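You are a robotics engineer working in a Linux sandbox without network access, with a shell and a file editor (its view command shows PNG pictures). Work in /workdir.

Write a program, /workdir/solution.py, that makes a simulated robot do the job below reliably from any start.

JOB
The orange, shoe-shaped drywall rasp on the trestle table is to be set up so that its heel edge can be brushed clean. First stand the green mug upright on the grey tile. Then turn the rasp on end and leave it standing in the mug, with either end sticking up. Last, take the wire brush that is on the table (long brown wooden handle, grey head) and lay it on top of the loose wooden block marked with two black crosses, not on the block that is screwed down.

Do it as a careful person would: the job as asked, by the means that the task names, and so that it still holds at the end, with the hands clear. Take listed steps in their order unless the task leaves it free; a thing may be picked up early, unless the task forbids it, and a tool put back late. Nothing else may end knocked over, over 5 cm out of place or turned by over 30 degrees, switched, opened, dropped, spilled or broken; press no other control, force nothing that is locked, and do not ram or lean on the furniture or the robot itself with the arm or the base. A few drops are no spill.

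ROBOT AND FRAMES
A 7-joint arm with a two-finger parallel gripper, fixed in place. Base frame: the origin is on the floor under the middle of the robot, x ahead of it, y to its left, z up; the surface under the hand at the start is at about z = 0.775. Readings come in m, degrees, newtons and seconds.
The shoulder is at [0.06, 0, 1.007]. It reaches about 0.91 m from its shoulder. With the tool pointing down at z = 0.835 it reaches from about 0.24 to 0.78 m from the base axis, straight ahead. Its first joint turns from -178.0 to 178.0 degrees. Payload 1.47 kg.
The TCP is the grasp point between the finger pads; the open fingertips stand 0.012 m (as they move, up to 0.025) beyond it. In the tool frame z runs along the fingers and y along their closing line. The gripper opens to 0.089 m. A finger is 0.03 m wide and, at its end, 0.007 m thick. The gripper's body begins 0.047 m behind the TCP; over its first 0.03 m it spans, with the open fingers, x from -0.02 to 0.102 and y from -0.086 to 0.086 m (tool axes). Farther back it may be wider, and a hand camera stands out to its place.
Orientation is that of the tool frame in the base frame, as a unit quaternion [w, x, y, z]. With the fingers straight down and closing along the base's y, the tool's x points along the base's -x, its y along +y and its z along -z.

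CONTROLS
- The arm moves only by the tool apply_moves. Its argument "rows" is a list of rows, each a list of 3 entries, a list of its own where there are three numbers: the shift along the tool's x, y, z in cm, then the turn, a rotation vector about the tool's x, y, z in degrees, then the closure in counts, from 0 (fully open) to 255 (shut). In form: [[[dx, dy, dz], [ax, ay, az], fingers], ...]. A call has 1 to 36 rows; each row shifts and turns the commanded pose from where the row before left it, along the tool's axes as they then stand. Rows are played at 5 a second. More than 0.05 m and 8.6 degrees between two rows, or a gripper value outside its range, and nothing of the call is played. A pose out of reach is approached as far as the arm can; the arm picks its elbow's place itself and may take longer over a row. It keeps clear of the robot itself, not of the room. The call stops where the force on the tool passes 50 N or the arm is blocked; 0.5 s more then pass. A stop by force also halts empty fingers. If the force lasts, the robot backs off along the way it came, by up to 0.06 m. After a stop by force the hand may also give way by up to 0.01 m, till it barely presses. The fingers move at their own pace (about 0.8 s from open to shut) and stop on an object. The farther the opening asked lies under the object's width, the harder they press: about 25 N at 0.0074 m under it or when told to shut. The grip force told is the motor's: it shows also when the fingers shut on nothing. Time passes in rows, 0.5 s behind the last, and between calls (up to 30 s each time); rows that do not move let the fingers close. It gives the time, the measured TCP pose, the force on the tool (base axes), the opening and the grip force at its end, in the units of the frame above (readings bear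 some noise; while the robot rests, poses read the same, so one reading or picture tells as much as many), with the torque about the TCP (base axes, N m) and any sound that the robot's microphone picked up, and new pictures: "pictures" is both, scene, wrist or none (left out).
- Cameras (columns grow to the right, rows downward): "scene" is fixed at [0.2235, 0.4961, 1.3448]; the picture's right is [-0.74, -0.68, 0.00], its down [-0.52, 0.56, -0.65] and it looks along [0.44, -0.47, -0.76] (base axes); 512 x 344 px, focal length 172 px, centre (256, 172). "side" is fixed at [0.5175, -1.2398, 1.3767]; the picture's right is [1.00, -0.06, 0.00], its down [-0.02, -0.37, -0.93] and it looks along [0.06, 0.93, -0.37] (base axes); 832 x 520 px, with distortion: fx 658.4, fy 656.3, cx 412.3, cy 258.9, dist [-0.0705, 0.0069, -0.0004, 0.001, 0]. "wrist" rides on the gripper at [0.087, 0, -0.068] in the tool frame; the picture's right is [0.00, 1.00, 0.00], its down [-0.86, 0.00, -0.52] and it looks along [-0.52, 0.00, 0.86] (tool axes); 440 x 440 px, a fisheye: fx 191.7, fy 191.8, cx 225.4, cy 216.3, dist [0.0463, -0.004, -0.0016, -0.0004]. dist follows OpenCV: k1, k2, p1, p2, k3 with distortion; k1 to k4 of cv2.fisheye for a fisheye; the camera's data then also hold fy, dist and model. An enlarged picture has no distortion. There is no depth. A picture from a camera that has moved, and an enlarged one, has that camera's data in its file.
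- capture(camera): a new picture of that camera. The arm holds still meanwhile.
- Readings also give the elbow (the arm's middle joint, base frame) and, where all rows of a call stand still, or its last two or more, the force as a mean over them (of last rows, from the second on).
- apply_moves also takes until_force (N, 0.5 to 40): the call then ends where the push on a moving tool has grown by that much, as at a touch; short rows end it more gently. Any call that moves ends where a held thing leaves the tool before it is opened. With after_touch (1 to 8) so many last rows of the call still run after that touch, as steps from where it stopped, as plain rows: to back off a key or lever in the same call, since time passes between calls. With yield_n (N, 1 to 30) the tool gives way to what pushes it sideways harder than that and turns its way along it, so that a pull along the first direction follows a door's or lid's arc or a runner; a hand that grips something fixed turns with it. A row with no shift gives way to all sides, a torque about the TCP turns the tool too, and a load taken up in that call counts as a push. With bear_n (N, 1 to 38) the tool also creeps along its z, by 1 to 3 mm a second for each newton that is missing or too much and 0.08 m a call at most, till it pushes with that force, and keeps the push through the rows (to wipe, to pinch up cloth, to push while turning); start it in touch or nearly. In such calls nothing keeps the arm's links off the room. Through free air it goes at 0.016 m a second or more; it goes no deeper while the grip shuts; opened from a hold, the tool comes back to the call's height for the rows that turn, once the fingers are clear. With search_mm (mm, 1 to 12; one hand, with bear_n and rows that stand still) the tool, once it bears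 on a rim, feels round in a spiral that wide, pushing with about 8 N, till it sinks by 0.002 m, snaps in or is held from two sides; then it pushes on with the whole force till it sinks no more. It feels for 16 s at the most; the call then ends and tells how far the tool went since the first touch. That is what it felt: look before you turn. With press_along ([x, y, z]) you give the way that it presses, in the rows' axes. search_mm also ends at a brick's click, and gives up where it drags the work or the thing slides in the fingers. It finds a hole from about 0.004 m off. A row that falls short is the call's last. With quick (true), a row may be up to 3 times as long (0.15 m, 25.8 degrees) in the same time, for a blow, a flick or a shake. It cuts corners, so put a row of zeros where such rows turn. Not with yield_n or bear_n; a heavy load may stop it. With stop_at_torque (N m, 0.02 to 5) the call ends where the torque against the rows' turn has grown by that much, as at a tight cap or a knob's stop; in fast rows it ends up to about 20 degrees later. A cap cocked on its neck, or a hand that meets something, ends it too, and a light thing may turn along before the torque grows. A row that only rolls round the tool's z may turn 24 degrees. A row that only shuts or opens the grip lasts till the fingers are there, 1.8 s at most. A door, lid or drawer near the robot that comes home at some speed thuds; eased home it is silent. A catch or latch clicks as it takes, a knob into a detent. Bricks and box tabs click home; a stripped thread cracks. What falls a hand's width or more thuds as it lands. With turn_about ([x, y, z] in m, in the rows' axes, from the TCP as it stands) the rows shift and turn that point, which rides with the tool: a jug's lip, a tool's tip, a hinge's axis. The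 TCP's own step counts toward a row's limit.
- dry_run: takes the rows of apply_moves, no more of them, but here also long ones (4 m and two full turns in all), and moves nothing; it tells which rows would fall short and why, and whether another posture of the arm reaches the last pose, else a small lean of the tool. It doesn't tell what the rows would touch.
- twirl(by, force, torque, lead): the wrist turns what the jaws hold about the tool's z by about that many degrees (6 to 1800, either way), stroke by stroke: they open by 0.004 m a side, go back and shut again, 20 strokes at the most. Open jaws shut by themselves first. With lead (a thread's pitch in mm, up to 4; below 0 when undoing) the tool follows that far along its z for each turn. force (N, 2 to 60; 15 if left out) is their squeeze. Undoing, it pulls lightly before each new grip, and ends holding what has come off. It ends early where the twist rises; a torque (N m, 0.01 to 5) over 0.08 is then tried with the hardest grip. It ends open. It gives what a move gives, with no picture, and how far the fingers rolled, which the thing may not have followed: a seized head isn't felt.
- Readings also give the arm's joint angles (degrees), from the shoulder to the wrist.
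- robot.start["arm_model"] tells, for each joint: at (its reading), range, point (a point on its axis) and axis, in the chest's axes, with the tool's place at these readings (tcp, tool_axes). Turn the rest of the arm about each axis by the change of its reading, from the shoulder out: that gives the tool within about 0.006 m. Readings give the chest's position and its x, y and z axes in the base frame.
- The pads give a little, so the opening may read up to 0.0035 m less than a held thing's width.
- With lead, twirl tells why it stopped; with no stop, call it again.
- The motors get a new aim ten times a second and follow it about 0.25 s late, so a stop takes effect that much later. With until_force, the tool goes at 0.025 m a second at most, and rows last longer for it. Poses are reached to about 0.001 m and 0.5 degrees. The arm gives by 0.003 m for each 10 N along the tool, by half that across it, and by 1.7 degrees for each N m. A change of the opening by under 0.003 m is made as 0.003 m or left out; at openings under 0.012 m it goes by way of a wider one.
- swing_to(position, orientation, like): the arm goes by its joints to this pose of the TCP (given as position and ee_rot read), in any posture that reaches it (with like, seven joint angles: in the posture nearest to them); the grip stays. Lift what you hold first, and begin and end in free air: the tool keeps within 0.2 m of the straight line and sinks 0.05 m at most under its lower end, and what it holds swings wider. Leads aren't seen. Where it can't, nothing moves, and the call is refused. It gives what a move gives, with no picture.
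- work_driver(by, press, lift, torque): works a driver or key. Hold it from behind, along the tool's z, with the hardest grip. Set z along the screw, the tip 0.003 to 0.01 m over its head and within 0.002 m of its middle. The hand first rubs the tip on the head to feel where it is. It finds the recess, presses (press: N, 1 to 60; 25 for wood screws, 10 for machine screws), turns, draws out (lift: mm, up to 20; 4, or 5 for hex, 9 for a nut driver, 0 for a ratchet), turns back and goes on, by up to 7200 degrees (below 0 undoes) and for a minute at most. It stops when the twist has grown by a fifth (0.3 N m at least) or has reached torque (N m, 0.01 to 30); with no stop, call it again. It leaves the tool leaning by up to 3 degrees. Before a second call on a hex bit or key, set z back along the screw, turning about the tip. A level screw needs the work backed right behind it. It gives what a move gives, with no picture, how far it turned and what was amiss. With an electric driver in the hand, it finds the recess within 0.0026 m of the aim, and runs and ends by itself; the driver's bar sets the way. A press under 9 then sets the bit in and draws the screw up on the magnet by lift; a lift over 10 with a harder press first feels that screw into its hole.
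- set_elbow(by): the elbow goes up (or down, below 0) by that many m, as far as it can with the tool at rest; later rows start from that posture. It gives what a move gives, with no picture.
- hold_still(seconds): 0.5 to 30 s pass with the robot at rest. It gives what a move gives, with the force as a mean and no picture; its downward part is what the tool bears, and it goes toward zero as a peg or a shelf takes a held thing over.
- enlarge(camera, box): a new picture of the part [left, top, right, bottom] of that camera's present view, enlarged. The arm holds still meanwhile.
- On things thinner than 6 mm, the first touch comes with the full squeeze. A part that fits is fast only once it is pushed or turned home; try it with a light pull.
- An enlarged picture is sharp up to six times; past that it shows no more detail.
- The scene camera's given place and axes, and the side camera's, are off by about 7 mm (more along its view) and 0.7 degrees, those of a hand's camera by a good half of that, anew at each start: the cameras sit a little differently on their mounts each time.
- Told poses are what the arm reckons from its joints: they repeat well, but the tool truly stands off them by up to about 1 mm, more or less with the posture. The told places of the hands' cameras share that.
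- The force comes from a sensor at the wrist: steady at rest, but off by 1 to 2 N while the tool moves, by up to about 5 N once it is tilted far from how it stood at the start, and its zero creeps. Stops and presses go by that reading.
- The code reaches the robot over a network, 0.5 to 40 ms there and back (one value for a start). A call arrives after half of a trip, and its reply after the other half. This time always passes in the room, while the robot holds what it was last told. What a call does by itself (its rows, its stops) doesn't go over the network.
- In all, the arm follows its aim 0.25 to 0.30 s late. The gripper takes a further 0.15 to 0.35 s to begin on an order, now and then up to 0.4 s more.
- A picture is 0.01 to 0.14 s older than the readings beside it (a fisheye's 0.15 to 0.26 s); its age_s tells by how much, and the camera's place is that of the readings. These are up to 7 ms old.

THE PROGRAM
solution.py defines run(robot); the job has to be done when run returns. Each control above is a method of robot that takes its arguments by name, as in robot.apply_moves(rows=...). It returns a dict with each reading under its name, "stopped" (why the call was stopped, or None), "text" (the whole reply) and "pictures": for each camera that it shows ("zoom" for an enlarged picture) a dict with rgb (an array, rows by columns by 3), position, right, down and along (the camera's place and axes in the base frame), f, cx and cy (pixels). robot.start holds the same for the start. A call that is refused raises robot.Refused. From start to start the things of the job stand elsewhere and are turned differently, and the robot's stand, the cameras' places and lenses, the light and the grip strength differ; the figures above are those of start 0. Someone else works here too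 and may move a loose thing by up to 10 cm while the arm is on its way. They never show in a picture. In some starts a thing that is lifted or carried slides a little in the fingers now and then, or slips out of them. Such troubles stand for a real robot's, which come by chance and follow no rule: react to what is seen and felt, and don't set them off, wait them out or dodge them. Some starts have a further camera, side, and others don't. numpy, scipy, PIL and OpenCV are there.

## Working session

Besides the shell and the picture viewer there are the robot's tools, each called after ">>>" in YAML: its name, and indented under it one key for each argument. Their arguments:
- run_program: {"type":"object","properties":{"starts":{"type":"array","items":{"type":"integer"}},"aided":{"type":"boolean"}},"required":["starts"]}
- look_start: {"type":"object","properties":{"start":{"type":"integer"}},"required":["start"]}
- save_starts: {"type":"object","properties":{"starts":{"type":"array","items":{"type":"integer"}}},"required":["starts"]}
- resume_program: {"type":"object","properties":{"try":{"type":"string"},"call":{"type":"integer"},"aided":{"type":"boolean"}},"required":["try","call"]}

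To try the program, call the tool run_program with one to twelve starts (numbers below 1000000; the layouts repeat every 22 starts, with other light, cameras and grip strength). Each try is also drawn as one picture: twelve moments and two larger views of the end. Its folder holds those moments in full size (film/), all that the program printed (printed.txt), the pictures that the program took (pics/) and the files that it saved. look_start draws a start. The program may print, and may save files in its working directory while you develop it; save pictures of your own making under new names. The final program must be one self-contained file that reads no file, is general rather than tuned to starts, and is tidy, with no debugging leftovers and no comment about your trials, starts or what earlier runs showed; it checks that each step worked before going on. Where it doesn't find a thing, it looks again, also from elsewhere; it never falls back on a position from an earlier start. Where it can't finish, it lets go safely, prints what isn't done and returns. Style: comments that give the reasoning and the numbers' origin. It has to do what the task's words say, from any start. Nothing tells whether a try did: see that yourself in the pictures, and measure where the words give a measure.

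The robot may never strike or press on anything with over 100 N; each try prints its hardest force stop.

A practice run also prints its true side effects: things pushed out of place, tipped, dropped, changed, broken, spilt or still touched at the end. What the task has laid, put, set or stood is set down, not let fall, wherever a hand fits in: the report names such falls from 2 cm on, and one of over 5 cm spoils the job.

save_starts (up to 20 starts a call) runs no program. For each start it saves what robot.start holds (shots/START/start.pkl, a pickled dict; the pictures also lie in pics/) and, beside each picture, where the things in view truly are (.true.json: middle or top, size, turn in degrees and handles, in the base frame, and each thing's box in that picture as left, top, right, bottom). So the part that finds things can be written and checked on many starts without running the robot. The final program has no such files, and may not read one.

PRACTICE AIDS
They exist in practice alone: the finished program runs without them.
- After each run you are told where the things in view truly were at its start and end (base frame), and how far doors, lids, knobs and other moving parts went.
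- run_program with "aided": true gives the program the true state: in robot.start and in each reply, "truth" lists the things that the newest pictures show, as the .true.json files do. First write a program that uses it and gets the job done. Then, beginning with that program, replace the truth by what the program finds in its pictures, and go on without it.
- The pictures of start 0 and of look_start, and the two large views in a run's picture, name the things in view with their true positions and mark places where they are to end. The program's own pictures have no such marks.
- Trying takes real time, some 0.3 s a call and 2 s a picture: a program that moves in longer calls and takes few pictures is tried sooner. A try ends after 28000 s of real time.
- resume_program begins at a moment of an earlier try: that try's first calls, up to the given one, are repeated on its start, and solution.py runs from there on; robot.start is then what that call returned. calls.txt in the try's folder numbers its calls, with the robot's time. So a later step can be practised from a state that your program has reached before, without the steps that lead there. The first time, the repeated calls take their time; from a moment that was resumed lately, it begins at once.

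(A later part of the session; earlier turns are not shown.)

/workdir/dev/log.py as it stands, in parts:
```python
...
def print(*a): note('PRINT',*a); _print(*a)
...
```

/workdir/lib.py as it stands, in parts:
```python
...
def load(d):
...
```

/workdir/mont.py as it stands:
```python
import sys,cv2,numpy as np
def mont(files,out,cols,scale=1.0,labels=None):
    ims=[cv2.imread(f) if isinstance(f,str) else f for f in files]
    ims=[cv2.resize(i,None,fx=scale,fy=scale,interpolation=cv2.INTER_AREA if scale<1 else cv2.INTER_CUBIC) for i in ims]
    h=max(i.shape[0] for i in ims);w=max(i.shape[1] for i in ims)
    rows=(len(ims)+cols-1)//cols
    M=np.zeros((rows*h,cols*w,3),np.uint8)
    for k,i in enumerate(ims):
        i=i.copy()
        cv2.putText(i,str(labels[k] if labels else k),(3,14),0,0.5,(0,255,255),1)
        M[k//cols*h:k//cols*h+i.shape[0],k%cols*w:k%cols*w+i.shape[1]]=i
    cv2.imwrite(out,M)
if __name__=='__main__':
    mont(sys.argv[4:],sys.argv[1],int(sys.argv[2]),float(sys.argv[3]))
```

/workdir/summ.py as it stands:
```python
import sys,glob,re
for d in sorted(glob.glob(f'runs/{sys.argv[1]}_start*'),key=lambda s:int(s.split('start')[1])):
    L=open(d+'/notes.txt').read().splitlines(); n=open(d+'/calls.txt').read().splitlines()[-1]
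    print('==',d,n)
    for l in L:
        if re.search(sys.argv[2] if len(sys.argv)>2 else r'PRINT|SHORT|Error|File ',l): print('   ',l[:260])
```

>>> run_program:
  starts: [11,12,13,14,15,16,17,18,19,20,21,22]
  aided: true

```text
start 11: the program ran to its end; ended at 306 s after 175 calls; force stops 0; side effects: none; picture: runs/013_start11/film.png
truly, at the start (base frame, m): mug middle [0.311, -0.245, 0.822], turned 71.0 degrees; floor tile middle [0.556, -0.136, 0.779], turned 140.0 degrees; drywall rasp middle [0.898, -0.035, 0.798], turned -40.0 degrees; wire brush middle [0.187, -0.437, 0.788], turned -160.0 degrees; marked block middle [0.615, -0.629, 0.794], turned -35.0 degrees; battery pack middle [0.357, -0.597, 0.861], turned -135.0 degrees
truly, at the end (base frame, m): mug middle [0.544, -0.123, 0.831], turned 136.0 degrees; floor tile middle [0.556, -0.136, 0.779], turned 140.0 degrees; drywall rasp middle [0.554, -0.143, 0.857], turned 72.0 degrees; wire brush middle [0.63, -0.635, 0.826], turned 146.0 degrees; marked block middle [0.615, -0.629, 0.794], turned -35.0 degrees; wire nut middle [0.626, -0.23, 0.788], turned -45.0 degrees; screw gun chuck middle [0.644, -0.295, 0.807], turned to -0.0 degrees (shut 0.0, open 360.0); wire nut middle [0.675, -0.244, 0.788], turned -45.0 degrees; second cleat screw middle [0.764, -0.155, 0.819], slid to 0.0 (shut 0.0, open 0.01); screw gun direction switch middle [0.584, -0.374, 0.812], slid to 0.0 (shut 0.0, open 0.008); screw gun middle [0.588, -0.389, 0.809], turned 30.0 degrees; screw gun trigger middle [0.607, -0.389, 0.809], slid to -0.0 (shut 0.0, open 0.008); first cleat screw middle [0.799, -0.12, 0.819], slid to 0.0 (shut 0.0, open 0.01); carpenter pencil middle [0.417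, -0.417, 0.779], turned 45.0 degrees; single wall box middle [0.806, -0.311, 0.81], turned -35.0 degrees
truly, parts that move: pack six release button turns from 0 (shut) to 12 (open) degrees: -0 at the start, -0 to -0 on the way, -0 at the end; table charger switch turns from 0 (shut) to 52 (open) degrees: -0 at the start, -0 to -0 on the way, -0 at the end; screw gun direction switch slides from 0 (shut) to 8 (open) mm: 0 at the start, 0 to 0 on the way, 0 at the end; screw gun trigger slides from 0 (shut) to 8 (open) mm: -0 at the start, -0 to -0 on the way, -0 at the end; screw gun chuck turns from 0 (shut) to 360 (open) degrees: -0 at the start, -0 to -0 on the way, -0 at the end; third cleat screw slides from 0 (shut) to 16 (open) mm: -0 at the start, -0 to -0 on the way, -0 at the end; pack five release button turns from 0 (shut) to 12 (open) degrees: -0 at the start, -0 to -0 on the way, -0 at the end; second cleat screw slides from 0 (shut) to 10 (open) mm: 0 at the start, 0 to 0 on the way, 0 at the end

start 12: the program ran to its end; ended at 353 s after 207 calls; force stops 0; side effects: none; picture: runs/013_start12/film.png
truly, at the start (base frame, m): mug middle [0.492, 0.146, 0.822], turned 71.0 degrees; floor tile middle [0.393, 0.539, 0.779], turned 1.0 degrees; drywall rasp middle [0.607, 0.601, 0.798], turned 32.0 degrees; wire brush middle [0.438, -0.11, 0.788], turned 140.0 degrees; marked block middle [0.88, -0.01, 0.794], turned 10.0 degrees; carpenter pencil middle [0.59, 0.0, 0.779], turned 90.0 degrees
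truly, at the end (base frame, m): mug middle [0.392, 0.555, 0.831], turned 96.0 degrees; floor tile middle [0.393, 0.539, 0.779], turned 1.0 degrees; drywall rasp middle [0.387, 0.542, 0.857], turned -32.0 degrees; wire brush middle [0.905, -0.002, 0.826], turned -169.0 degrees; marked block middle [0.88, -0.01, 0.794], turned 10.0 degrees; first cleat screw middle [0.65, 0.48, 0.819], slid to 0.0 (shut 0.0, open 0.01); wire nut middle [0.605, 0.28, 0.788], turned 0.0 degrees; wire nut middle [0.65, 0.305, 0.788], turned 0.0 degrees; screwdriver middle [0.69, 0.685, 0.787], turned 2.0 degrees; screw gun chuck middle [0.664, 0.246, 0.807], turned to -0.0 degrees (shut 0.0, open 360.0)
truly, parts that move: screw gun direction switch slides from 0 (shut) to 8 (open) mm: 0 at the start, 0 to 0 on the way, 0 at the end; screw gun chuck turns from 0 (shut) to 360 (open) degrees: -0 at the start, -0 to -0 on the way, -0 at the end; third cleat screw slides from 0 (shut) to 16 (open) mm: -0 at the start, -0 to -0 on the way, -0 at the end; screw gun trigger slides from 0 (shut) to 8 (open) mm: -0 at the start, -0 to -0 on the way, -0 at the end; pack six release button turns from 0 (shut) to 12 (open) degrees: -0 at the start, -0 to -0 on the way, -0 at the end; table charger switch turns from 0 (shut) to 52 (open) degrees: -0 at the start, -0 to -0 on the way, -0 at the end; pack five release button turns from 0 (shut) to 12 (open) degrees: -0 at the start, -0 to -0 on the way, -0 at the end; first cleat screw slides from 0 (shut) to 10 (open) mm: 0 at the start, 0 to 0 on the way, 0 at the end
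Trying again: the rasp slipped out of the fingers.

start 13: the program ran to its end; ended at 324 s after 186 calls; force stops 0; side effects: none; picture: runs/013_start13/film.png
truly, at the start (base frame, m): mug middle [0.35, -0.174, 0.822], turned -169.0 degrees; floor tile middle [0.648, 0.091, 0.779], turned 47.0 degrees; drywall rasp middle [0.845, -0.003, 0.798], turned 154.0 degrees; wire brush middle [0.204, -0.4, 0.788], turned 77.0 degrees; marked block middle [0.56, -0.681, 0.794], turned 133.0 degrees; wire nut middle [0.626, -0.23, 0.788], turned -45.0 degrees
truly, at the end (base frame, m): mug middle [0.632, 0.077, 0.831], turned -139.0 degrees; floor tile middle [0.648, 0.091, 0.779], turned 47.0 degrees; drywall rasp middle [0.645, 0.077, 0.855], turned -90.0 degrees; wire brush middle [0.56, -0.684, 0.826], turned 133.0 degrees; marked block middle [0.56, -0.681, 0.794], turned 133.0 degrees; first cleat screw middle [0.799, -0.12, 0.819], slid to 0.0 (shut 0.0, open 0.01); second cleat screw middle [0.764, -0.155, 0.819], slid to 0.0 (shut 0.0, open 0.01); wire nut middle [0.626, -0.23, 0.788], turned -45.0 degrees; wire nut middle [0.675, -0.244, 0.788], turned -45.0 degrees; screwdriver middle [0.972, -0.003, 0.787], turned -43.0 degrees; screw gun chuck middle [0.644, -0.295, 0.807], turned to -0.0 degrees (shut 0.0, open 360.0)
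truly, parts that move: pack six release button turns from 0 (shut) to 12 (open) degrees: -0 at the start, -0 to -0 on the way, -0 at the end; table charger switch turns from 0 (shut) to 52 (open) degrees: -0 at the start, -0 to -0 on the way, -0 at the end; screw gun direction switch slides from 0 (shut) to 8 (open) mm: 0 at the start, 0 to 0 on the way, 0 at the end; screw gun trigger slides from 0 (shut) to 8 (open) mm: -0 at the start, -0 to -0 on the way, -0 at the end; screw gun chuck turns from 0 (shut) to 360 (open) degrees: -0 at the start, -0 to -0 on the way, -0 at the end; third cleat screw slides from 0 (shut) to 16 (open) mm: -0 at the start, -0 to -0 on the way, -0 at the end; pack five release button turns from 0 (shut) to 12 (open) degrees: -0 at the start, -0 to -0 on the way, -0 at the end; first cleat screw slides from 0 (shut) to 10 (open) mm: 0 at the start, 0 to 0 on the way, 0 at the end
Trying again: the rasp is no longer where it was.

start 14: the program ran to its end; ended at 347 s after 192 calls; force stops 0; side effects: none; picture: runs/013_start14/film.png
truly, at the start (base frame, m): mug middle [0.334, -0.263, 0.822], turned 119.0 degrees; floor tile middle [0.652, -0.059, 0.779], turned -145.0 degrees; drywall rasp middle [0.898, -0.035, 0.798], turned -40.0 degrees; wire brush middle [0.145, -0.36, 0.788], turned 29.0 degrees; marked block middle [0.615, -0.629, 0.794], turned -35.0 degrees
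truly, at the end (base frame, m): mug middle [0.636, -0.053, 0.831], turned 159.0 degrees; floor tile middle [0.652, -0.059, 0.779], turned -145.0 degrees; drywall rasp middle [0.65, -0.067, 0.857], turned 69.0 degrees; wire brush middle [0.631, -0.636, 0.826], turned 126.0 degrees; marked block middle [0.615, -0.629, 0.794], turned -35.0 degrees; wire nut middle [0.626, -0.23, 0.788], turned -45.0 degrees; first cleat screw middle [0.799, -0.12, 0.819], slid to 0.0 (shut 0.0, open 0.01); wire nut middle [0.675, -0.244, 0.788], turned -45.0 degrees; screw gun chuck middle [0.644, -0.295, 0.807], turned to -0.0 degrees (shut 0.0, open 360.0); screw gun direction switch middle [0.584, -0.374, 0.812], slid to 0.0 (shut 0.0, open 0.008); screw gun middle [0.588, -0.389, 0.809], turned 30.0 degrees; screw gun trigger middle [0.607, -0.389, 0.809], slid to -0.0 (shut 0.0, open 0.008); single wall box middle [0.806, -0.311, 0.81], turned -35.0 degrees; screwdriver middle [0.972, -0.003, 0.787], turned -43.0 degrees; seam tape roll middle [0.955, -0.148, 0.799], turned -45.0 degrees
truly, parts that move: screw gun chuck turns from 0 (shut) to 360 (open) degrees: -0 at the start, -0 to -0 on the way, -0 at the end; third cleat screw slides from 0 (shut) to 16 (open) mm: -0 at the start, -0 to -0 on the way, -0 at the end; screw gun direction switch slides from 0 (shut) to 8 (open) mm: 0 at the start, 0 to 0 on the way, 0 at the end; screw gun trigger slides from 0 (shut) to 8 (open) mm: -0 at the start, -0 to -0 on the way, -0 at the end; pack six release button turns from 0 (shut) to 12 (open) degrees: -0 at the start, -0 to -0 on the way, -0 at the end; table charger switch turns from 0 (shut) to 52 (open) degrees: -0 at the start, -0 to -0 on the way, -0 at the end; first cleat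 screw slides from 0 (shut) to 10 (open) mm: 0 at the start, 0 to 0 on the way, 0 at the end; pack five release button turns from 0 (shut) to 12 (open) degrees: -0 at the start, -0 to -0 on the way, -0 at the end
Trying again: the arm stopped on its way: out of reach.

start 15: the program ran to its end; ended at 344 s after 198 calls; force stops 0; side effects: none; picture: runs/013_start15/film.png
truly, at the start (base frame, m): mug middle [0.333, -0.342, 0.822], turned 145.0 degrees; floor tile middle [0.531, -0.094, 0.779], turned -116.0 degrees; drywall rasp middle [0.848, 0.034, 0.798], turned 131.0 degrees; wire brush middle [0.156, -0.484, 0.788], turned -148.0 degrees; marked block middle [0.615, -0.629, 0.794], turned -35.0 degrees; battery pack middle [0.357, -0.597, 0.861], turned -135.0 degrees; pack six release button middle [0.317, -0.638, 0.86], turned to -0.0 degrees (shut 0.0, open 12.0); table charger switch middle [0.288, -0.641, 0.837], turned to -0.0 degrees (shut 0.0, open 52.0); table charger middle [0.333, -0.615, 0.803], turned -135.0 degrees; carpenter pencil middle [0.417, -0.417, 0.779], turned 45.0 degrees
truly, at the end (base frame, m): mug middle [0.518, -0.091, 0.831], turned 171.0 degrees; floor tile middle [0.531, -0.094, 0.779], turned -116.0 degrees; drywall rasp middle [0.532, -0.105, 0.855], turned -110.0 degrees; wire brush middle [0.62, -0.628, 0.826], turned -34.0 degrees; marked block middle [0.615, -0.629, 0.794], turned -35.0 degrees; wire nut middle [0.626, -0.23, 0.788], turned -45.0 degrees; screw gun chuck middle [0.644, -0.295, 0.807], turned to -0.0 degrees (shut 0.0, open 360.0); third cleat screw middle [0.728, -0.191, 0.808], slid to -0.0 (shut 0.0, open 0.016); wire nut middle [0.675, -0.244, 0.788], turned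 -45.0 degrees; second cleat screw middle [0.764, -0.155, 0.819], slid to 0.0 (shut 0.0, open 0.01); screw gun middle [0.588, -0.389, 0.809], turned 30.0 degrees; screw gun direction switch middle [0.584, -0.374, 0.812], slid to 0.0 (shut 0.0, open 0.008); first cleat screw middle [0.799, -0.12, 0.819], slid to 0.0 (shut 0.0, open 0.01); screw gun trigger middle [0.607, -0.389, 0.809], slid to -0.0 (shut 0.0, open 0.008); carpenter pencil middle [0.417, -0.417, 0.779], turned 45.0 degrees
truly, parts that move: pack six release button turns from 0 (shut) to 12 (open) degrees: -0 at the start, -0 to -0 on the way, -0 at the end; table charger switch turns from 0 (shut) to 52 (open) degrees: -0 at the start, -0 to -0 on the way, -0 at the end; screw gun direction switch slides from 0 (shut) to 8 (open) mm: 0 at the start, 0 to 0 on the way, 0 at the end; screw gun trigger slides from 0 (shut) to 8 (open) mm: -0 at the start, -0 to -0 on the way, -0 at the end; screw gun chuck turns from 0 (shut) to 360 (open) degrees: -0 at the start, -0 to -0 on the way, -0 at the end; third cleat screw slides from 0 (shut) to 16 (open) mm: -0 at the start, -0 to -0 on the way, -0 at the end; pack five release button turns from 0 (shut) to 12 (open) degrees: -0 at the start, -0 to -0 on the way, -0 at the end; first cleat screw slides from 0 (shut) to 10 (open) mm: 0 at the start, 0 to 0 on the way, 0 at the end
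Trying again: the mug is no longer where it was.

start 16: the program ran to its end; ended at 399 s after 219 calls; force stops 0; side effects: none; picture: runs/013_start16/film.png
truly, at the start (base frame, m): mug middle [0.365, -0.247, 0.822], turned -98.0 degrees; floor tile middle [0.519, -0.116, 0.779], turned -146.0 degrees; drywall rasp middle [0.844, -0.019, 0.798], turned 115.0 degrees; wire brush middle [0.1, -0.484, 0.788], turned -165.0 degrees; marked block middle [0.615, -0.629, 0.794], turned -35.0 degrees; wire nut middle [0.626, -0.23, 0.788], turned -45.0 degrees
truly, at the end (base frame, m): mug middle [0.535, -0.126, 0.831], turned -38.0 degrees; floor tile middle [0.519, -0.116, 0.779], turned -146.0 degrees; drywall rasp middle [0.515, -0.125, 0.855], turned -121.0 degrees; wire brush middle [0.63, -0.636, 0.826], turned 145.0 degrees; marked block middle [0.615, -0.629, 0.794], turned -35.0 degrees; wire nut middle [0.626, -0.23, 0.788], turned -45.0 degrees; screw gun chuck middle [0.644, -0.295, 0.807], turned to -0.0 degrees (shut 0.0, open 360.0); wire nut middle [0.675, -0.244, 0.788], turned -45.0 degrees; third cleat screw middle [0.728, -0.191, 0.808], slid to -0.0 (shut 0.0, open 0.016); screw gun middle [0.588, -0.389, 0.809], turned 30.0 degrees; screw gun direction switch middle [0.584, -0.374, 0.812], slid to 0.0 (shut 0.0, open 0.008); second cleat screw middle [0.764, -0.155, 0.819], slid to 0.0 (shut 0.0, open 0.01); screw gun trigger middle [0.607, -0.389, 0.809], slid to -0.0 (shut 0.0, open 0.008); first cleat screw middle [0.799, -0.12, 0.819], slid to 0.0 (shut 0.0, open 0.01); carpenter pencil middle [0.417, -0.417, 0.779], turned 45.0 degrees
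truly, parts that move: pack six release button turns from 0 (shut) to 12 (open) degrees: -0 at the start, -0 to -0 on the way, -0 at the end; table charger switch turns from 0 (shut) to 52 (open) degrees: -0 at the start, -0 to -0 on the way, -0 at the end; screw gun direction switch slides from 0 (shut) to 8 (open) mm: 0 at the start, 0 to 0 on the way, 0 at the end; screw gun trigger slides from 0 (shut) to 8 (open) mm: -0 at the start, -0 to -0 on the way, -0 at the end; screw gun chuck turns from 0 (shut) to 360 (open) degrees: -0 at the start, -0 to -0 on the way, -0 at the end; third cleat screw slides from 0 (shut) to 16 (open) mm: -0 at the start, -0 to -0 on the way, -0 at the end; pack five release button turns from 0 (shut) to 12 (open) degrees: -0 at the start, -0 to -0 on the way, -0 at the end; first cleat screw slides from 0 (shut) to 10 (open) mm: 0 at the start, 0 to 0 on the way, 0 at the end
solution.py:1460: RuntimeWarning: invalid value encountered in arccos
  note('inhand',k,f"t={o['t']:.1f} d(tool)={np.round((np.array(t['centre'])-c)@T.R*1000).tolist()} tilt {t['tilt']} vs {np.degrees(np.arccos(F.R[2,2])):.0f} foot {t['foot_top_z'][0]:.3f} w {o['width']} F {o['wrist_force']} T {o['torque']}")
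Trying again: the rasp is no longer where it was.
Trying again: the rasp did not come to bear at the right height.
Trying again: the brush slipped out of the fingers.

start 17: the program ran to its end; ended at 378 s after 213 calls; force stops 0; side effects: none; picture: runs/013_start17/film.png
truly, at the start (base frame, m): mug middle [0.467, 0.233, 0.822], turned 147.0 degrees; floor tile middle [0.431, 0.534, 0.779], turned 94.0 degrees; drywall rasp middle [0.602, 0.599, 0.798], turned 4.0 degrees; wire brush middle [0.539, -0.337, 0.788], turned -106.0 degrees; marked block middle [0.88, -0.01, 0.794], turned 10.0 degrees; wire nut middle [0.605, 0.28, 0.788], turned 0.0 degrees; screw gun chuck middle [0.664, 0.246, 0.807], turned to -0.0 degrees (shut 0.0, open 360.0); wire nut middle [0.65, 0.305, 0.788], turned 0.0 degrees; screw gun direction switch middle [0.678, 0.148, 0.812], slid to 0.0 (shut 0.0, open 0.008); screw gun middle [0.691, 0.141, 0.809], turned 75.0 degrees; screw gun trigger middle [0.704, 0.154, 0.809], slid to -0.0 (shut 0.0, open 0.008)
truly, at the end (base frame, m): mug middle [0.401, 0.523, 0.831], turned -162.0 degrees; floor tile middle [0.431, 0.534, 0.779], turned 93.0 degrees; drywall rasp middle [0.423, 0.535, 0.857], turned -139.0 degrees; wire brush middle [0.895, -0.005, 0.826], turned -169.0 degrees; marked block middle [0.88, -0.01, 0.794], turned 10.0 degrees; first cleat screw middle [0.65, 0.48, 0.819], slid to 0.0 (shut 0.0, open 0.01); second cleat screw middle [0.65, 0.43, 0.819], slid to 0.0 (shut 0.0, open 0.01); wire nut middle [0.605, 0.28, 0.788], turned 0.0 degrees; wire nut middle [0.65, 0.305, 0.788], turned 0.0 degrees; screwdriver middle [0.69, 0.685, 0.787], turned 2.0 degrees; screw gun chuck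 middle [0.664, 0.246, 0.807], turned to -0.0 degrees (shut 0.0, open 360.0)
truly, parts that move: screw gun chuck turns from 0 (shut) to 360 (open) degrees: -0 at the start, -0 to -0 on the way, -0 at the end; screw gun direction switch slides from 0 (shut) to 8 (open) mm: 0 at the start, 0 to 0 on the way, 0 at the end; screw gun trigger slides from 0 (shut) to 8 (open) mm: -0 at the start, -0 to -0 on the way, -0 at the end; third cleat screw slides from 0 (shut) to 16 (open) mm: -0 at the start, -0 to -0 on the way, -0 at the end; pack six release button turns from 0 (shut) to 12 (open) degrees: -0 at the start, -0 to -0 on the way, -0 at the end; table charger switch turns from 0 (shut) to 52 (open) degrees: -0 at the start, -0 to -0 on the way, -0 at the end; pack five release button turns from 0 (shut) to 12 (open) degrees: -0 at the start, -0 to -0 on the way, -0 at the end; first cleat screw slides from 0 (shut) to 10 (open) mm: 0 at the start, 0 to 0 on the way, 0 at the end
Trying again: the rasp slipped out of the fingers.
Trying again: the rasp did not come to bear at the right height.

start 18: the program ran to its end; ended at 359 s after 237 calls; force stops 0; side effects: table rasp0 was dropped, not set down; picture: runs/013_start18/film.png
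truly, at the start (base frame, m): mug middle [0.3, -0.3, 0.822], turned 145.0 degrees; floor tile middle [0.673, 0.095, 0.779], turned 108.0 degrees; drywall rasp middle [0.898, -0.035, 0.798], turned -40.0 degrees; wire brush middle [0.105, -0.593, 0.788], turned -94.0 degrees; marked block middle [0.602, -0.678, 0.794], turned -57.0 degrees; screw gun middle [0.588, -0.389, 0.809], turned 30.0 degrees; screw gun direction switch middle [0.584, -0.375, 0.812], slid to 0.0 (shut 0.0, open 0.008); carpenter pencil middle [0.417, -0.417, 0.779], turned 45.0 degrees; screw gun chuck middle [0.643, -0.295, 0.807], turned to -0.0 degrees (shut 0.0, open 360.0); screw gun trigger middle [0.607, -0.389, 0.809], slid to -0.0 (shut 0.0, open 0.008); wire nut middle [0.626, -0.23, 0.788], turned -45.0 degrees; wire nut middle [0.675, -0.244, 0.788], turned -45.0 degrees; chalk line reel middle [0.507, -0.515, 0.792], turned 15.0 degrees; battery pack middle [0.357, -0.598, 0.861], turned -135.0 degrees; battery pack middle [0.643, -0.493, 0.812], turned 30.0 degrees
truly, at the end (base frame, m): mug middle [0.654, 0.098, 0.831], turned -171.0 degrees; floor tile middle [0.673, 0.095, 0.779], turned 108.0 degrees; drywall rasp middle [0.752, -0.065, 0.796], turned -134.0 degrees; wire brush middle [0.105, -0.593, 0.788], turned -94.0 degrees; marked block middle [0.602, -0.678, 0.794], turned -57.0 degrees; pack six release button middle [0.317, -0.638, 0.86], turned to -0.0 degrees (shut 0.0, open 12.0); table charger switch middle [0.288, -0.641, 0.837], turned to -0.0 degrees (shut 0.0, open 52.0); battery pack middle [0.357, -0.598, 0.861], turned -135.0 degrees; table charger middle [0.332, -0.615, 0.803], turned -135.0 degrees; padded cooler bag middle [0.311, -0.905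, 0.881], turned -49.0 degrees; table charger cord middle [0.431, -0.797, 0.795]; table charger plug middle [0.537, -0.792, 0.826], turned -45.0 degrees; chalk line reel middle [0.507, -0.515, 0.792], turned 15.0 degrees; carpenter pencil middle [0.417, -0.417, 0.779], turned 45.0 degrees
truly, parts that move: screw gun direction switch slides from 0 (shut) to 8 (open) mm: 0 at the start, 0 to 0 on the way, 0 at the end; screw gun chuck turns from 0 (shut) to 360 (open) degrees: -0 at the start, -0 to -0 on the way, -0 at the end; screw gun trigger slides from 0 (shut) to 8 (open) mm: -0 at the start, -0 to -0 on the way, -0 at the end; pack six release button turns from 0 (shut) to 12 (open) degrees: -0 at the start, -0 to -0 on the way, -0 at the end; table charger switch turns from 0 (shut) to 52 (open) degrees: -0 at the start, -0 to -0 on the way, -0 at the end; third cleat screw slides from 0 (shut) to 16 (open) mm: -0 at the start, -0 to -0 on the way, -0 at the end; pack five release button turns from 0 (shut) to 12 (open) degrees: -0 at the start, -0 to -0 on the way, -0 at the end; first cleat screw slides from 0 (shut) to 10 (open) mm: 0 at the start, 0 to 0 on the way, 0 at the end
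Trying again: the mug slipped out of the fingers.
solution.py:1460: RuntimeWarning: invalid value encountered in arccos
  note('inhand',k,f"t={o['t']:.1f} d(tool)={np.round((np.array(t['centre'])-c)@T.R*1000).tolist()} tilt {t['tilt']} vs {np.degrees(np.arccos(F.R[2,2])):.0f} foot {t['foot_top_z'][0]:.3f} w {o['width']} F {o['wrist_force']} T {o['torque']}")
Trying again: the rasp slid in the fingers.
Trying again: the rasp slipped out of the fingers.
Giving up: the rasp is nowhere to be seen.
Not done: stand the rasp in the mug.
Not done: lay the brush on the marked block.

start 19: the program ran to its end; ended at 459 s after 248 calls; force stops 0; side effects: none; picture: runs/013_start19/film.png
truly, at the start (base frame, m): mug middle [0.363, -0.179, 0.822], turned 131.0 degrees; floor tile middle [0.496, -0.067, 0.779], turned 160.0 degrees; drywall rasp middle [0.866, -0.039, 0.798], turned 127.0 degrees; wire brush middle [0.328, -0.286, 0.788], turned -47.0 degrees; marked block middle [0.615, -0.629, 0.794], turned -35.0 degrees
truly, at the end (base frame, m): mug middle [0.481, -0.061, 0.831], turned 156.0 degrees; floor tile middle [0.496, -0.067, 0.779], turned 160.0 degrees; drywall rasp middle [0.496, -0.079, 0.856], turned -97.0 degrees; wire brush middle [0.629, -0.615, 0.824], turned -44.0 degrees; marked block middle [0.615, -0.629, 0.794], turned -35.0 degrees; wire nut middle [0.626, -0.23, 0.788], turned -45.0 degrees; screw gun chuck middle [0.644, -0.295, 0.807], turned to -0.0 degrees (shut 0.0, open 360.0); wire nut middle [0.675, -0.244, 0.788], turned -45.0 degrees; third cleat screw middle [0.728, -0.191, 0.808], slid to -0.0 (shut 0.0, open 0.016); second cleat screw middle [0.764, -0.155, 0.819], slid to 0.0 (shut 0.0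, open 0.01); screw gun middle [0.588, -0.389, 0.809], turned 30.0 degrees; screw gun direction switch middle [0.584, -0.374, 0.813], slid to 0.0 (shut 0.0, open 0.008); first cleat screw middle [0.799, -0.12, 0.819], slid to 0.0 (shut 0.0, open 0.01); screw gun trigger middle [0.607, -0.389, 0.809], slid to -0.0 (shut 0.0, open 0.008); carpenter pencil middle [0.42, -0.42, 0.779], turned 44.0 degrees
truly, parts that move: screw gun chuck turns from 0 (shut) to 360 (open) degrees: -0 at the start, -0 to -0 on the way, -0 at the end; third cleat screw slides from 0 (shut) to 16 (open) mm: -0 at the start, -0 to -0 on the way, -0 at the end; screw gun direction switch slides from 0 (shut) to 8 (open) mm: 0 at the start, 0 to 0 on the way, 0 at the end; screw gun trigger slides from 0 (shut) to 8 (open) mm: -0 at the start, -0 to -0 on the way, -0 at the end; pack six release button turns from 0 (shut) to 12 (open) degrees: -0 at the start, -0 to -0 on the way, -0 at the end; table charger switch turns from 0 (shut) to 52 (open) degrees: -0 at the start, -0 to -0 on the way, -0 at the end; pack five release button turns from 0 (shut) to 12 (open) degrees: -0 at the start, -0 to -0 on the way, -0 at the end; second cleat screw slides from 0 (shut) to 10 (open) mm: 0 at the start, 0 to 0 on the way, 0 at the end
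Trying again: the rasp did not come to bear at the right height.
Trying again: the rasp slipped out of the fingers.
Trying again: the brush slipped out of the fingers.
Trying again: the fingers closed to 0.009 m on the brush.
Trying again: the brush slipped out of the fingers.

start 20: the program ran to its end; ended at 290 s after 164 calls; force stops 0; side effects: none; picture: runs/013_start20/film.png
truly, at the start (base frame, m): mug middle [0.387, 0.162, 0.822], turned -107.0 degrees; floor tile middle [0.451, 0.365, 0.779], turned -126.0 degrees; drywall rasp middle [0.583, 0.577, 0.798], turned -133.0 degrees; wire brush middle [0.451, -0.214, 0.788], turned -179.0 degrees; marked block middle [0.912, -0.039, 0.794], turned -177.0 degrees; battery pack middle [0.675, -0.17, 0.861], turned -90.0 degrees; carpenter pencil middle [0.59, 0.0, 0.779], turned 90.0 degrees; table charger switch middle [0.657, -0.25, 0.837], turned to -0.0 degrees (shut 0.0, open 52.0); table charger middle [0.67, -0.2, 0.803], turned -90.0 degrees; chalk line reel middle [0.723, -0.005, 0.792], turned 60.0 degrees; screw gun middle [0.691, 0.141, 0.809], turned 75.0 degrees; screw gun direction switch middle [0.678, 0.148, 0.812], slid to 0.0 (shut 0.0, open 0.008)
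truly, at the end (base frame, m): mug middle [0.445, 0.35, 0.831], turned -107.0 degrees; floor tile middle [0.451, 0.365, 0.779], turned -126.0 degrees; drywall rasp middle [0.443, 0.375, 0.855], turned 129.0 degrees; wire brush middle [0.902, -0.039, 0.826], turned -177.0 degrees; marked block middle [0.912, -0.039, 0.794], turned -177.0 degrees; wire nut middle [0.605, 0.28, 0.788], turned 0.0 degrees; second cleat screw middle [0.65, 0.43, 0.819], slid to 0.0 (shut 0.0, open 0.01); wire nut middle [0.65, 0.305, 0.788], turned 0.0 degrees; screw gun chuck middle [0.664, 0.246, 0.807], turned to -0.0 degrees (shut 0.0, open 360.0); first cleat screw middle [0.65, 0.48, 0.819], slid to 0.0 (shut 0.0, open 0.01); screw gun direction switch middle [0.678, 0.148, 0.812], slid to 0.0 (shut 0.0, open 0.008); screw gun middle [0.691, 0.141, 0.809], turned 75.0 degrees; screw gun trigger middle [0.704, 0.154, 0.809], slid to -0.0 (shut 0.0, open 0.008)
truly, parts that move: table charger switch turns from 0 (shut) to 52 (open) degrees: -0 at the start, -0 to -0 on the way, -0 at the end; screw gun direction switch slides from 0 (shut) to 8 (open) mm: 0 at the start, 0 to 0 on the way, 0 at the end; pack six release button turns from 0 (shut) to 12 (open) degrees: -0 at the start, -0 to -0 on the way, -0 at the end; screw gun trigger slides from 0 (shut) to 8 (open) mm: -0 at the start, -0 to -0 on the way, -0 at the end; screw gun chuck turns from 0 (shut) to 360 (open) degrees: -0 at the start, -0 to -0 on the way, -0 at the end; third cleat screw slides from 0 (shut) to 16 (open) mm: -0 at the start, -0 to -0 on the way, -0 at the end; first cleat screw slides from 0 (shut) to 10 (open) mm: 0 at the start, 0 to 0 on the way, 0 at the end; second cleat screw slides from 0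 (shut) to 10 (open) mm: 0 at the start, 0 to 0 on the way, 0 at the end

start 21: the program ran to its end; ended at 403 s after 215 calls; force stops 0; side effects: none; picture: runs/013_start21/film.png
truly, at the start (base frame, m): mug middle [0.262, -0.334, 0.822], turned 114.0 degrees; floor tile middle [0.549, -0.008, 0.779], turned 132.0 degrees; drywall rasp middle [0.866, -0.005, 0.798], turned 121.0 degrees; wire brush middle [0.064, -0.535, 0.788], turned -142.0 degrees; marked block middle [0.589, -0.674, 0.794], turned 131.0 degrees
truly, at the end (base frame, m): mug middle [0.532, -0.007, 0.831], turned 166.0 degrees; floor tile middle [0.549, -0.008, 0.779], turned 132.0 degrees; drywall rasp middle [0.552, -0.022, 0.855], turned -77.0 degrees; wire brush middle [0.583, -0.667, 0.826], turned -30.0 degrees; marked block middle [0.589, -0.674, 0.794], turned 131.0 degrees; wire nut middle [0.626, -0.23, 0.788], turned -45.0 degrees; third cleat screw middle [0.728, -0.191, 0.808], slid to -0.0 (shut 0.0, open 0.016); second cleat screw middle [0.764, -0.155, 0.819], slid to 0.0 (shut 0.0, open 0.01); wire nut middle [0.675, -0.244, 0.788], turned -45.0 degrees; screw gun chuck middle [0.644, -0.295, 0.807], turned to -0.0 degrees (shut 0.0, open 360.0); first cleat screw middle [0.799, -0.12, 0.819], slid to 0.0 (shut 0.0, open 0.01); screw gun direction switch middle [0.584, -0.374, 0.812], slid to 0.0 (shut 0.0, open 0.008); screw gun middle [0.588, -0.389, 0.809], turned 30.0 degrees
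truly, parts that move: screw gun chuck turns from 0 (shut) to 360 (open) degrees: -0 at the start, -0 to -0 on the way, -0 at the end; pack six release button turns from 0 (shut) to 12 (open) degrees: -0 at the start, -0 to -0 on the way, -0 at the end; table charger switch turns from 0 (shut) to 52 (open) degrees: -0 at the start, -0 to -0 on the way, -0 at the end; screw gun direction switch slides from 0 (shut) to 8 (open) mm: 0 at the start, 0 to 0 on the way, 0 at the end; screw gun trigger slides from 0 (shut) to 8 (open) mm: -0 at the start, -0 to -0 on the way, -0 at the end; third cleat screw slides from 0 (shut) to 16 (open) mm: -0 at the start, -0 to -0 on the way, -0 at the end; pack five release button turns from 0 (shut) to 12 (open) degrees: -0 at the start, -0 to -0 on the way, -0 at the end; first cleat screw slides from 0 (shut) to 10 (open) mm: 0 at the start, 0 to 0 on the way, 0 at the end
Trying again: the rasp did not come to bear at the right height.
Trying again: the brush slipped out of the fingers.

start 22: the program ran to its end; ended at 314 s after 177 calls; force stops 0; side effects: none; picture: runs/013_start22/film.png
truly, at the start (base frame, m): mug middle [0.52, 0.108, 0.822], turned 80.0 degrees; floor tile middle [0.478, 0.62, 0.779], turned -180.0 degrees; drywall rasp middle [0.649, 0.602, 0.798], turned -159.0 degrees; wire brush middle [0.421, -0.311, 0.788], turned 95.0 degrees; marked block middle [0.9, -0.064, 0.794], turned 85.0 degrees; carpenter pencil middle [0.64, 0.0, 0.779], turned 90.0 degrees
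truly, at the end (base frame, m): mug middle [0.459, 0.639, 0.831], turned 102.0 degrees; floor tile middle [0.478, 0.62, 0.779], turned -180.0 degrees; drywall rasp middle [0.469, 0.611, 0.855], turned -58.0 degrees; wire brush middle [0.896, -0.029, 0.826], turned -156.0 degrees; marked block middle [0.9, -0.064, 0.794], turned 85.0 degrees; screwdriver middle [0.74, 0.685, 0.787], turned 2.0 degrees; wire nut middle [0.655, 0.28, 0.788], turned 0.0 degrees
truly, parts that move: screw gun chuck turns from 0 (shut) to 360 (open) degrees: -0 at the start, -0 to -0 on the way, -0 at the end; screw gun direction switch slides from 0 (shut) to 8 (open) mm: 0 at the start, 0 to 0 on the way, 0 at the end; table charger switch turns from 0 (shut) to 52 (open) degrees: -0 at the start, -0 to -0 on the way, -0 at the end; pack six release button turns from 0 (shut) to 12 (open) degrees: -0 at the start, -0 to -0 on the way, -0 at the end; screw gun trigger slides from 0 (shut) to 8 (open) mm: -0 at the start, -0 to -0 on the way, -0 at the end; pack five release button turns from 0 (shut) to 12 (open) degrees: -0 at the start, -0 to -0 on the way, -0 at the end; first cleat screw slides from 0 (shut) to 10 (open) mm: 0 at the start, 0 to 0 on the way, 0 at the end; second cleat screw slides from 0 (shut) to 10 (open) mm: 0 at the start, 0 to 0 on the way, 0 at the end
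Trying again: the rasp is no longer where it was.
```

```bash
cd /workdir && python3 summ.py 013 'PRINT|SHORT|Error|File ' | cut -c1-330 | grep -v '^$'; grep -E 'inhand|grip|touch|PRINT|carry|spot rasp|choose' runs/013_start18/notes.txt | cut -c1-200 | sed -n 14,60p
```

```text
== runs/013_start11 175 305.8 s capture
== runs/013_start12 207 353.4 s capture
    [c113 v40] PRINT Trying again: the rasp slipped out of the fingers.
== runs/013_start13 186 324.3 s capture
    [c108 v39] PRINT Trying again: the rasp is no longer where it was.
== runs/013_start14 191 346.7 s capture
    [c161 v58] SHORT [-0.0737, 0.0441, -0.01, -21.825, -0.0095, -0.2344] {'stopped': None, 't': 272.1, 'wrist_force': [-0.2, -0.3, -2.2], 'torque': [-0.07, -0.12, 0.06], 'width': 0.022, 'finger_force': 28.3, 'joint angles': [-175.2, -87.0, 90.0, 97.1, 124.0, 59.7,
    [c161 v58] PRINT Trying again: the arm stopped on its way: out of reach.
    [c166 v58] SHORT swing refused [0.1502, -0.3184, 1.068, -64.7389, 14.0, 0.0]
== runs/013_start15 198 344.0 s capture
    [c50 v15] SHORT [-0.005, 0.0053, 0.0031, 0.1885, 0.2504, 0.0142] {'stopped': None, 't': 72.3, 'wrist_force': [-0.1, -0.4, 0.0], 'torque': [0.02, -0.02, -0.02], 'width': 0.0887, 'finger_force': 0.0, 'joint angles': [-22.8, 37.9, 40.3, 70.6, -27.2, 65.9, 13.8]} 
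    [c91 v35] PRINT Trying again: the mug is no longer where it was.
== runs/013_start16 218 398.6 s capture
    [c0 v-1] SHORT swing refused [0.3333, -0.1134, 1.068, -18.7928, 14.0, 0.0]
    [c107 v39] PRINT Trying again: the rasp is no longer where it was.
    [c130 v47] PRINT Trying again: the rasp did not come to bear at the right height.
    [c193 v69] PRINT Trying again: the brush slipped out of the fingers.
== runs/013_start17 213 377.9 s capture
    [c115 v41] PRINT Trying again: the rasp slipped out of the fingers.
    [c138 v49] PRINT Trying again: the rasp did not come to bear at the right height.
== runs/013_start18 237 358.8 s capture
    [c94 v35] PRINT Trying again: the mug slipped out of the fingers.
    [c135 v48] PRINT Trying again: the rasp slid in the fingers.
    [c136 v48] PRINT Trying again: the rasp slipped out of the fingers.
    [c237 v83] PRINT Giving up: the rasp is nowhere to be seen.
    [c237 v83] PRINT Not done: stand the rasp in the mug.
    [c237 v83] PRINT Not done: lay the brush on the marked block.
== runs/013_start19 248 459.4 s capture
    [c113 v40] PRINT Trying again: the rasp did not come to bear at the right height.
    [c129 v43] PRINT Trying again: the rasp slipped out of the fingers.
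    [c188 v65] PRINT Trying again: the brush slipped out of the fingers.
    [c209 v73] PRINT Trying again: the fingers closed to 0.009 m on the brush.
    [c221 v77] PRINT Trying again: the brush slipped out of the fingers.
== runs/013_start20 164 289.8 s capture
== runs/013_start21 215 403.0 s capture
    [c125 v45] PRINT Trying again: the rasp did not come to bear at the right height.
    [c188 v67] PRINT Trying again: the brush slipped out of the fingers.
== runs/013_start22 177 314.2 s capture
    [c107 v39] PRINT Trying again: the rasp is no longer where it was.
[c113 v42] carry mug [0.0359, 0.0378, 0.0396, 0.0415, 0.0434, 0.0453, 0.0471, 0.049]
[c114 v42] inhand apply_moves t=186.3 d(tool)=[-3.0, 1.0, 0.0] tilt 1 vs 0 foot 0.821 w 0.0784 F [-0.2, 0.1, -2.8] T [-0.01, -0.04, 0.0]
[c116 v43] inhand apply_moves t=189.0 d(tool)=[-3.0, 2.0, 0.0] tilt 0 vs 0 foot 0.791 w 0.0784 F [0.0, 0.0, -2.7] T [0.01, -0.01, 0.0]
[c117 v43] inhand apply_moves t=190.9 d(tool)=[-4.0, 2.0, -0.0] tilt 0 vs 0 foot 0.784 w 0.0784 F [0.3, 0.1, -1.8] T [0.03, -0.02, -0.02]
[c117 v43] touch True [0.0007, -0.0004, 0.0012, 0.1306, -0.0854, -0.2618] {'stopped': "stopped in row 7: the force on the tool changed by as much as was asked; the commanded pose now lies on the row's
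[c123 v45] spot rasp F([899.1, -34.7, 775.0] rv[0.0, 0.0, 140.0]) 1.0000 ERR [1.1, 0.3] -0.0 tilt 0
[c123 v45] choose [0.8551, 0.0022, 0.8109, -40.0346, 40.0, 0.0] 0.0138
[c127 v46] spot rasp F([899.1, -35.4, 775.0] rv[0.0, 0.0, 140.5]) 1.0000 ERR [1.1, -0.4] 0.5 tilt 0
[c129 v47] spot rasp F([900.4, -36.4, 775.0] rv[0.0, 0.0, 140.0]) 0.9437 ERR [2.4, -1.4] -0.0 tilt 0
[c130 v47] grip 0.0419 {'stopped': None, 't': 211.4, 'wrist_force': [-0.5, 0.1, 0.1], 'torque': [-0.01, -0.07, 0.0], 'width': 0.0384, 'finger_force': 22.8, 'joint angles': [27.1, 68.9, -40.5, 61.8, 9.
[c131 v47] inhand apply_moves t=213.0 d(tool)=[-0.0, -0.0, -1.0] tilt 0 vs 0 foot 0.810 w 0.0384 F [-0.3, 0.1, -1.3] T [0.03, 0.02, 0.01]
[c131 v47] choose [0.6757, 0.0815, 0.9199, -90.0, -50.2805, 0.0] 0.0227
[c132 v47] carry rasp [0.0809, 0.073, 0.0544, 0.0717, 0.0669, 0.0556, 0.0494, 0.0627, 0.1048, 0.1297, 0.129, 0.13, 0.1311]
[c133 v47] inhand apply_moves t=220.3 d(tool)=[7.0, -1.0, 12.0] tilt 88 vs 90 foot 0.884 w 0.036 F [0.5, -0.2, -1.0] T [-0.04, 0.05, 0.08]
[c135 v48] inhand apply_moves t=221.8 d(tool)=[8.0, -2.0, 13.0] tilt 88 vs 90 foot 0.877 w 0.0355 F [0.4, -0.8, 0.0] T [-0.01, 0.03, 0.07]
[c135 v48] PRINT Trying again: the rasp slid in the fingers.
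[c135 v48] carry rasp [0.1311, 0.13, 0.129, 0.1297, 0.1048, 0.0602, 0.0452, 0.0555, 0.0669, 0.0717, 0.0504, 0.073, 0.0807]
[c136 v48] inhand apply_moves t=224.6 d(tool)=[162.0, -20.0, 112.0] tilt 166 vs 61 foot 0.756 w 0.026 F [0.2, -0.2, 0.2] T [0.01, 0.02, 0.01]
[c136 v48] PRINT Trying again: the rasp slipped out of the fingers.
[c138 v49] spot rasp F([728.6, -39.0, 775.0] rv[0.0, 0.0, 39.8]) 0.0526 ERR [-23.4, 26.0] -6.2 tilt 166
[c140 v50] spot rasp F([732.2, -41.3, 775.0] rv[0.0, 0.0, 34.2]) 0.1517 ERR [-19.8, 23.7] -11.8 tilt 166
[c142 v51] spot rasp F([546.3, 123.3, 775.0] rv[0.0, 0.0, 49.1]) 0.0000 ERR [-205.7, 188.3] 3.1 tilt 166
[c187 v66] spot rasp F([931.0, -181.9, 775.0] rv[0.0, 0.0, 100.1]) 0.0000 ERR [179.0, -116.9] 54.1 tilt 166
[c189 v67] spot rasp F([731.2, -36.0, 775.0] rv[0.0, 0.0, 41.2]) 0.0000 ERR [-20.8, 29.0] -4.8 tilt 166
[c191 v68] spot rasp F([919.4, -175.5, 775.0] rv[0.0, 0.0, 81.1]) 0.0000 ERR [167.4, -110.5] 35.1 tilt 166
[c237 v83] PRINT Giving up: the rasp is nowhere to be seen.
[c237 v83] PRINT Not done: stand the rasp in the mug.
[c237 v83] PRINT Not done: lay the brush on the marked block.
```

View /workdir/runs/013_start18/film.png

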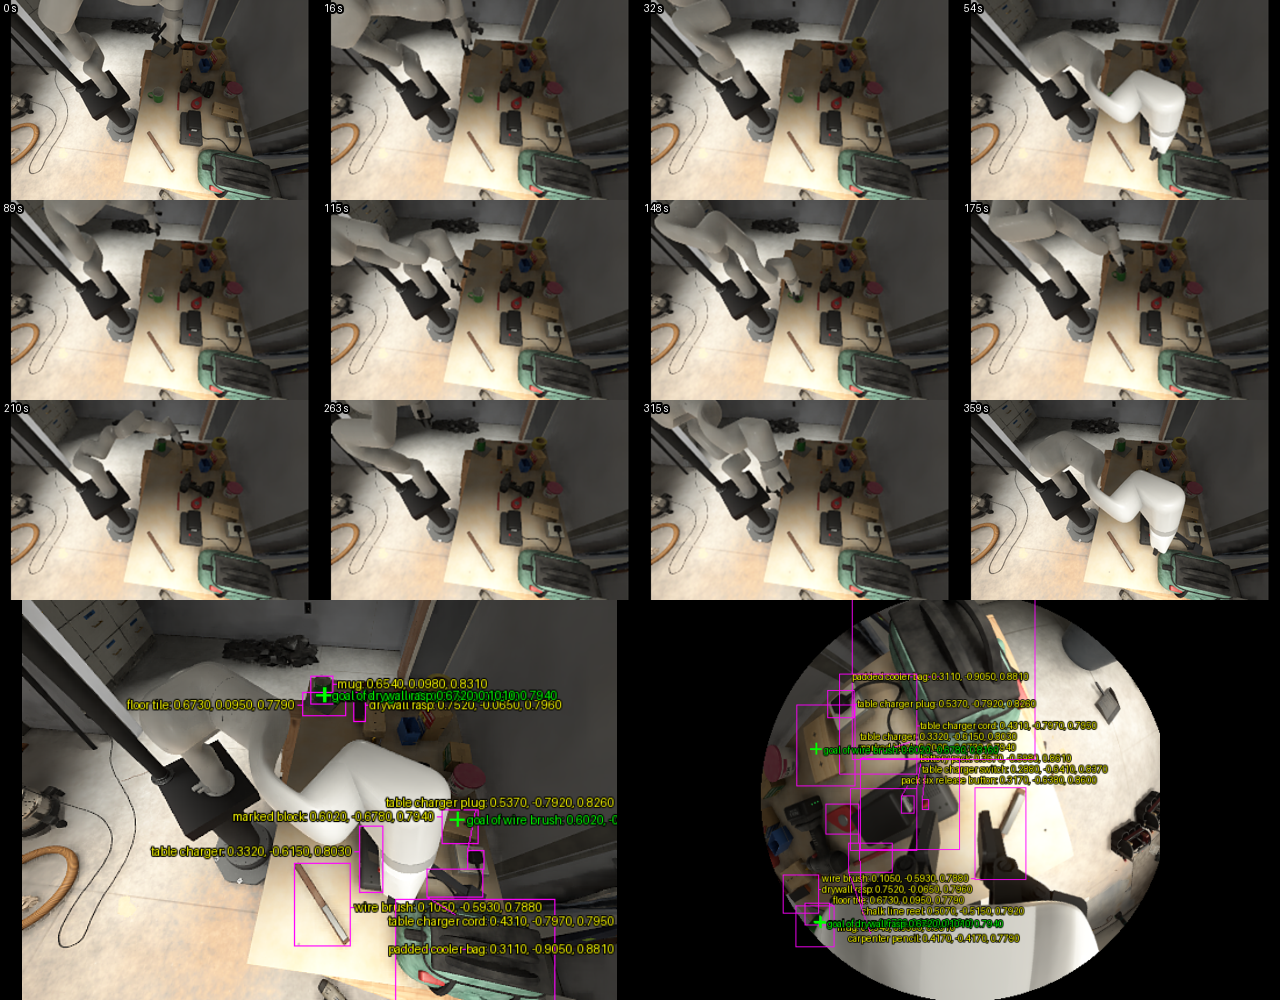

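```bash
cd /workdir && cat dbg.py; python3 - <<'EOF'
import pickle,numpy as np,cv2
V=pickle.load(open('runs/013_start18/log.pkl','rb'))
ims=[cv2.resize(V[k]['pic']['rgb'][:, :, ::-1],None,fx=1.5,fy=1.5,interpolation=cv2.INTER_CUBIC) for k in (48,49)]
cv2.imwrite('v/a.png',np.hstack(ims))
print([t for t in V[49]['truth'] if 'rasp' in t['name']])
EOF
```

```text
import sys,os,glob,pickle,time
import numpy as np, cv2
from mont import mont
def note(*a): pass
for f in sorted(glob.glob('/workdir/src/*.py')): exec(compile(open(f).read(),f,'exec'))
NAMES={MUG:'mug',TILE:'floor tile',RASP:'drywall rasp',BRUSH:'wire brush',BLOCK:'marked block'}
BY={t.name:t for t in THINGS}
def rundir(r): return glob.glob(f'/workdir/runs/*{r}')[-1] if not os.path.isdir(r) else r
class Run:
    def __init__(s,r):
        s.d=rundir(r); s.L=pickle.load(open(s.d+'/log.pkl','rb')); z=np.load(s.d+'/relief.npz'); s.C=Frame(z['Cp'],z['CR'])
        s.relief=Relief(); s.relief.heights=z['h']; s.relief.known=z['k']
        s.W=white_of({'rgb':cv2.imread(s.d+'/pics/000_wrist.png')[...,::-1]})
    def view(s,k):
        e=s.L[k]; v=View(e['pic'],tool_frame(e['pose']),e['width'],s.W,s.C); v.rgb=untint(v.tints)
        v.T={t['name']:t for t in e['truth'] or []}; v.load=e['load'] and Hold(BY[e['load'][0]],Frame(*e['load'][1:]),e['width'],None); v.pose=e['pose']
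        return v
def bgr(a): return np.clip(a,0,255).astype(np.uint8)[...,::-1].copy()
def untint(t):
    g=t[...,0]-(t[...,1]+t[...,2])/3
    return np.exp(np.stack([g+t[...,1],g,g+t[...,2]],-1))-4
def hcol(H,top=0.16): return cv2.applyColorMap(np.clip(H/top*255,0,255).astype(np.uint8),cv2.COLORMAP_TURBO)
def pic(v,k=1.5,mask=True):
    a=v.rgb*min(2.5,170/np.percentile(v.rgb[60:300,80:360],75))
    im=cv2.resize(bgr(a),None,fx=k,fy=k,interpolation=cv2.INTER_CUBIC)
    if mask:
        cs,_=cv2.findContours(cv2.resize(np.uint8(v.clear),None,fx=k,fy=k),cv2.RETR_LIST,cv2.CHAIN_APPROX_NONE); cv2.drawContours(im,cs,-1,(255,0,255),1)
    return im
def draw(im,view,parts,frame,k=1.5,col=(0,255,255)):
    for c in parts:
        c=c[0] if isinstance(c,tuple) else c
        for q in view.project(outline(frame(c),view.camera.p,0.004)[0]): cv2.circle(im,(int((q[0]+.5)*k),int((q[1]+.5)*k)),1,col,-1)
    return im
def tf(v,th):
    t=v.T[NAMES[th]]; c=np.array(t['centre'])-(0.017*towards(t['yaw']) if th is MUG else 0)
    return Frame.level(c[0],c[1],t['foot_top_z'][0],t['yaw'])
if __name__=='__main__':
    out=[];lab=[]
    for a in sys.argv[1:]:
        r,ks=a.split(':'); R=Run(r)
        for k in ks.split(','):
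            v=R.view(int(k)); im=pic(v,1.2)
            if v.load: draw(im,v,v.load.thing.parts,v.tool*v.load.frame,1.2)
            out.append(im); lab.append(f'{r} {k}')
    mont(out,'v/a.png',min(len(out),3 if len(out)<7 else 4),1 if len(out)<7 else .8,lab)
[{'name': 'drywall rasp', 'centre': [0.752, -0.065, 0.796], 'size': [0.14, 0.042, 0.046], 'yaw': -134.0, 'tilt': 166, 'foot_top_z': [0.756, 0.836]}]
```

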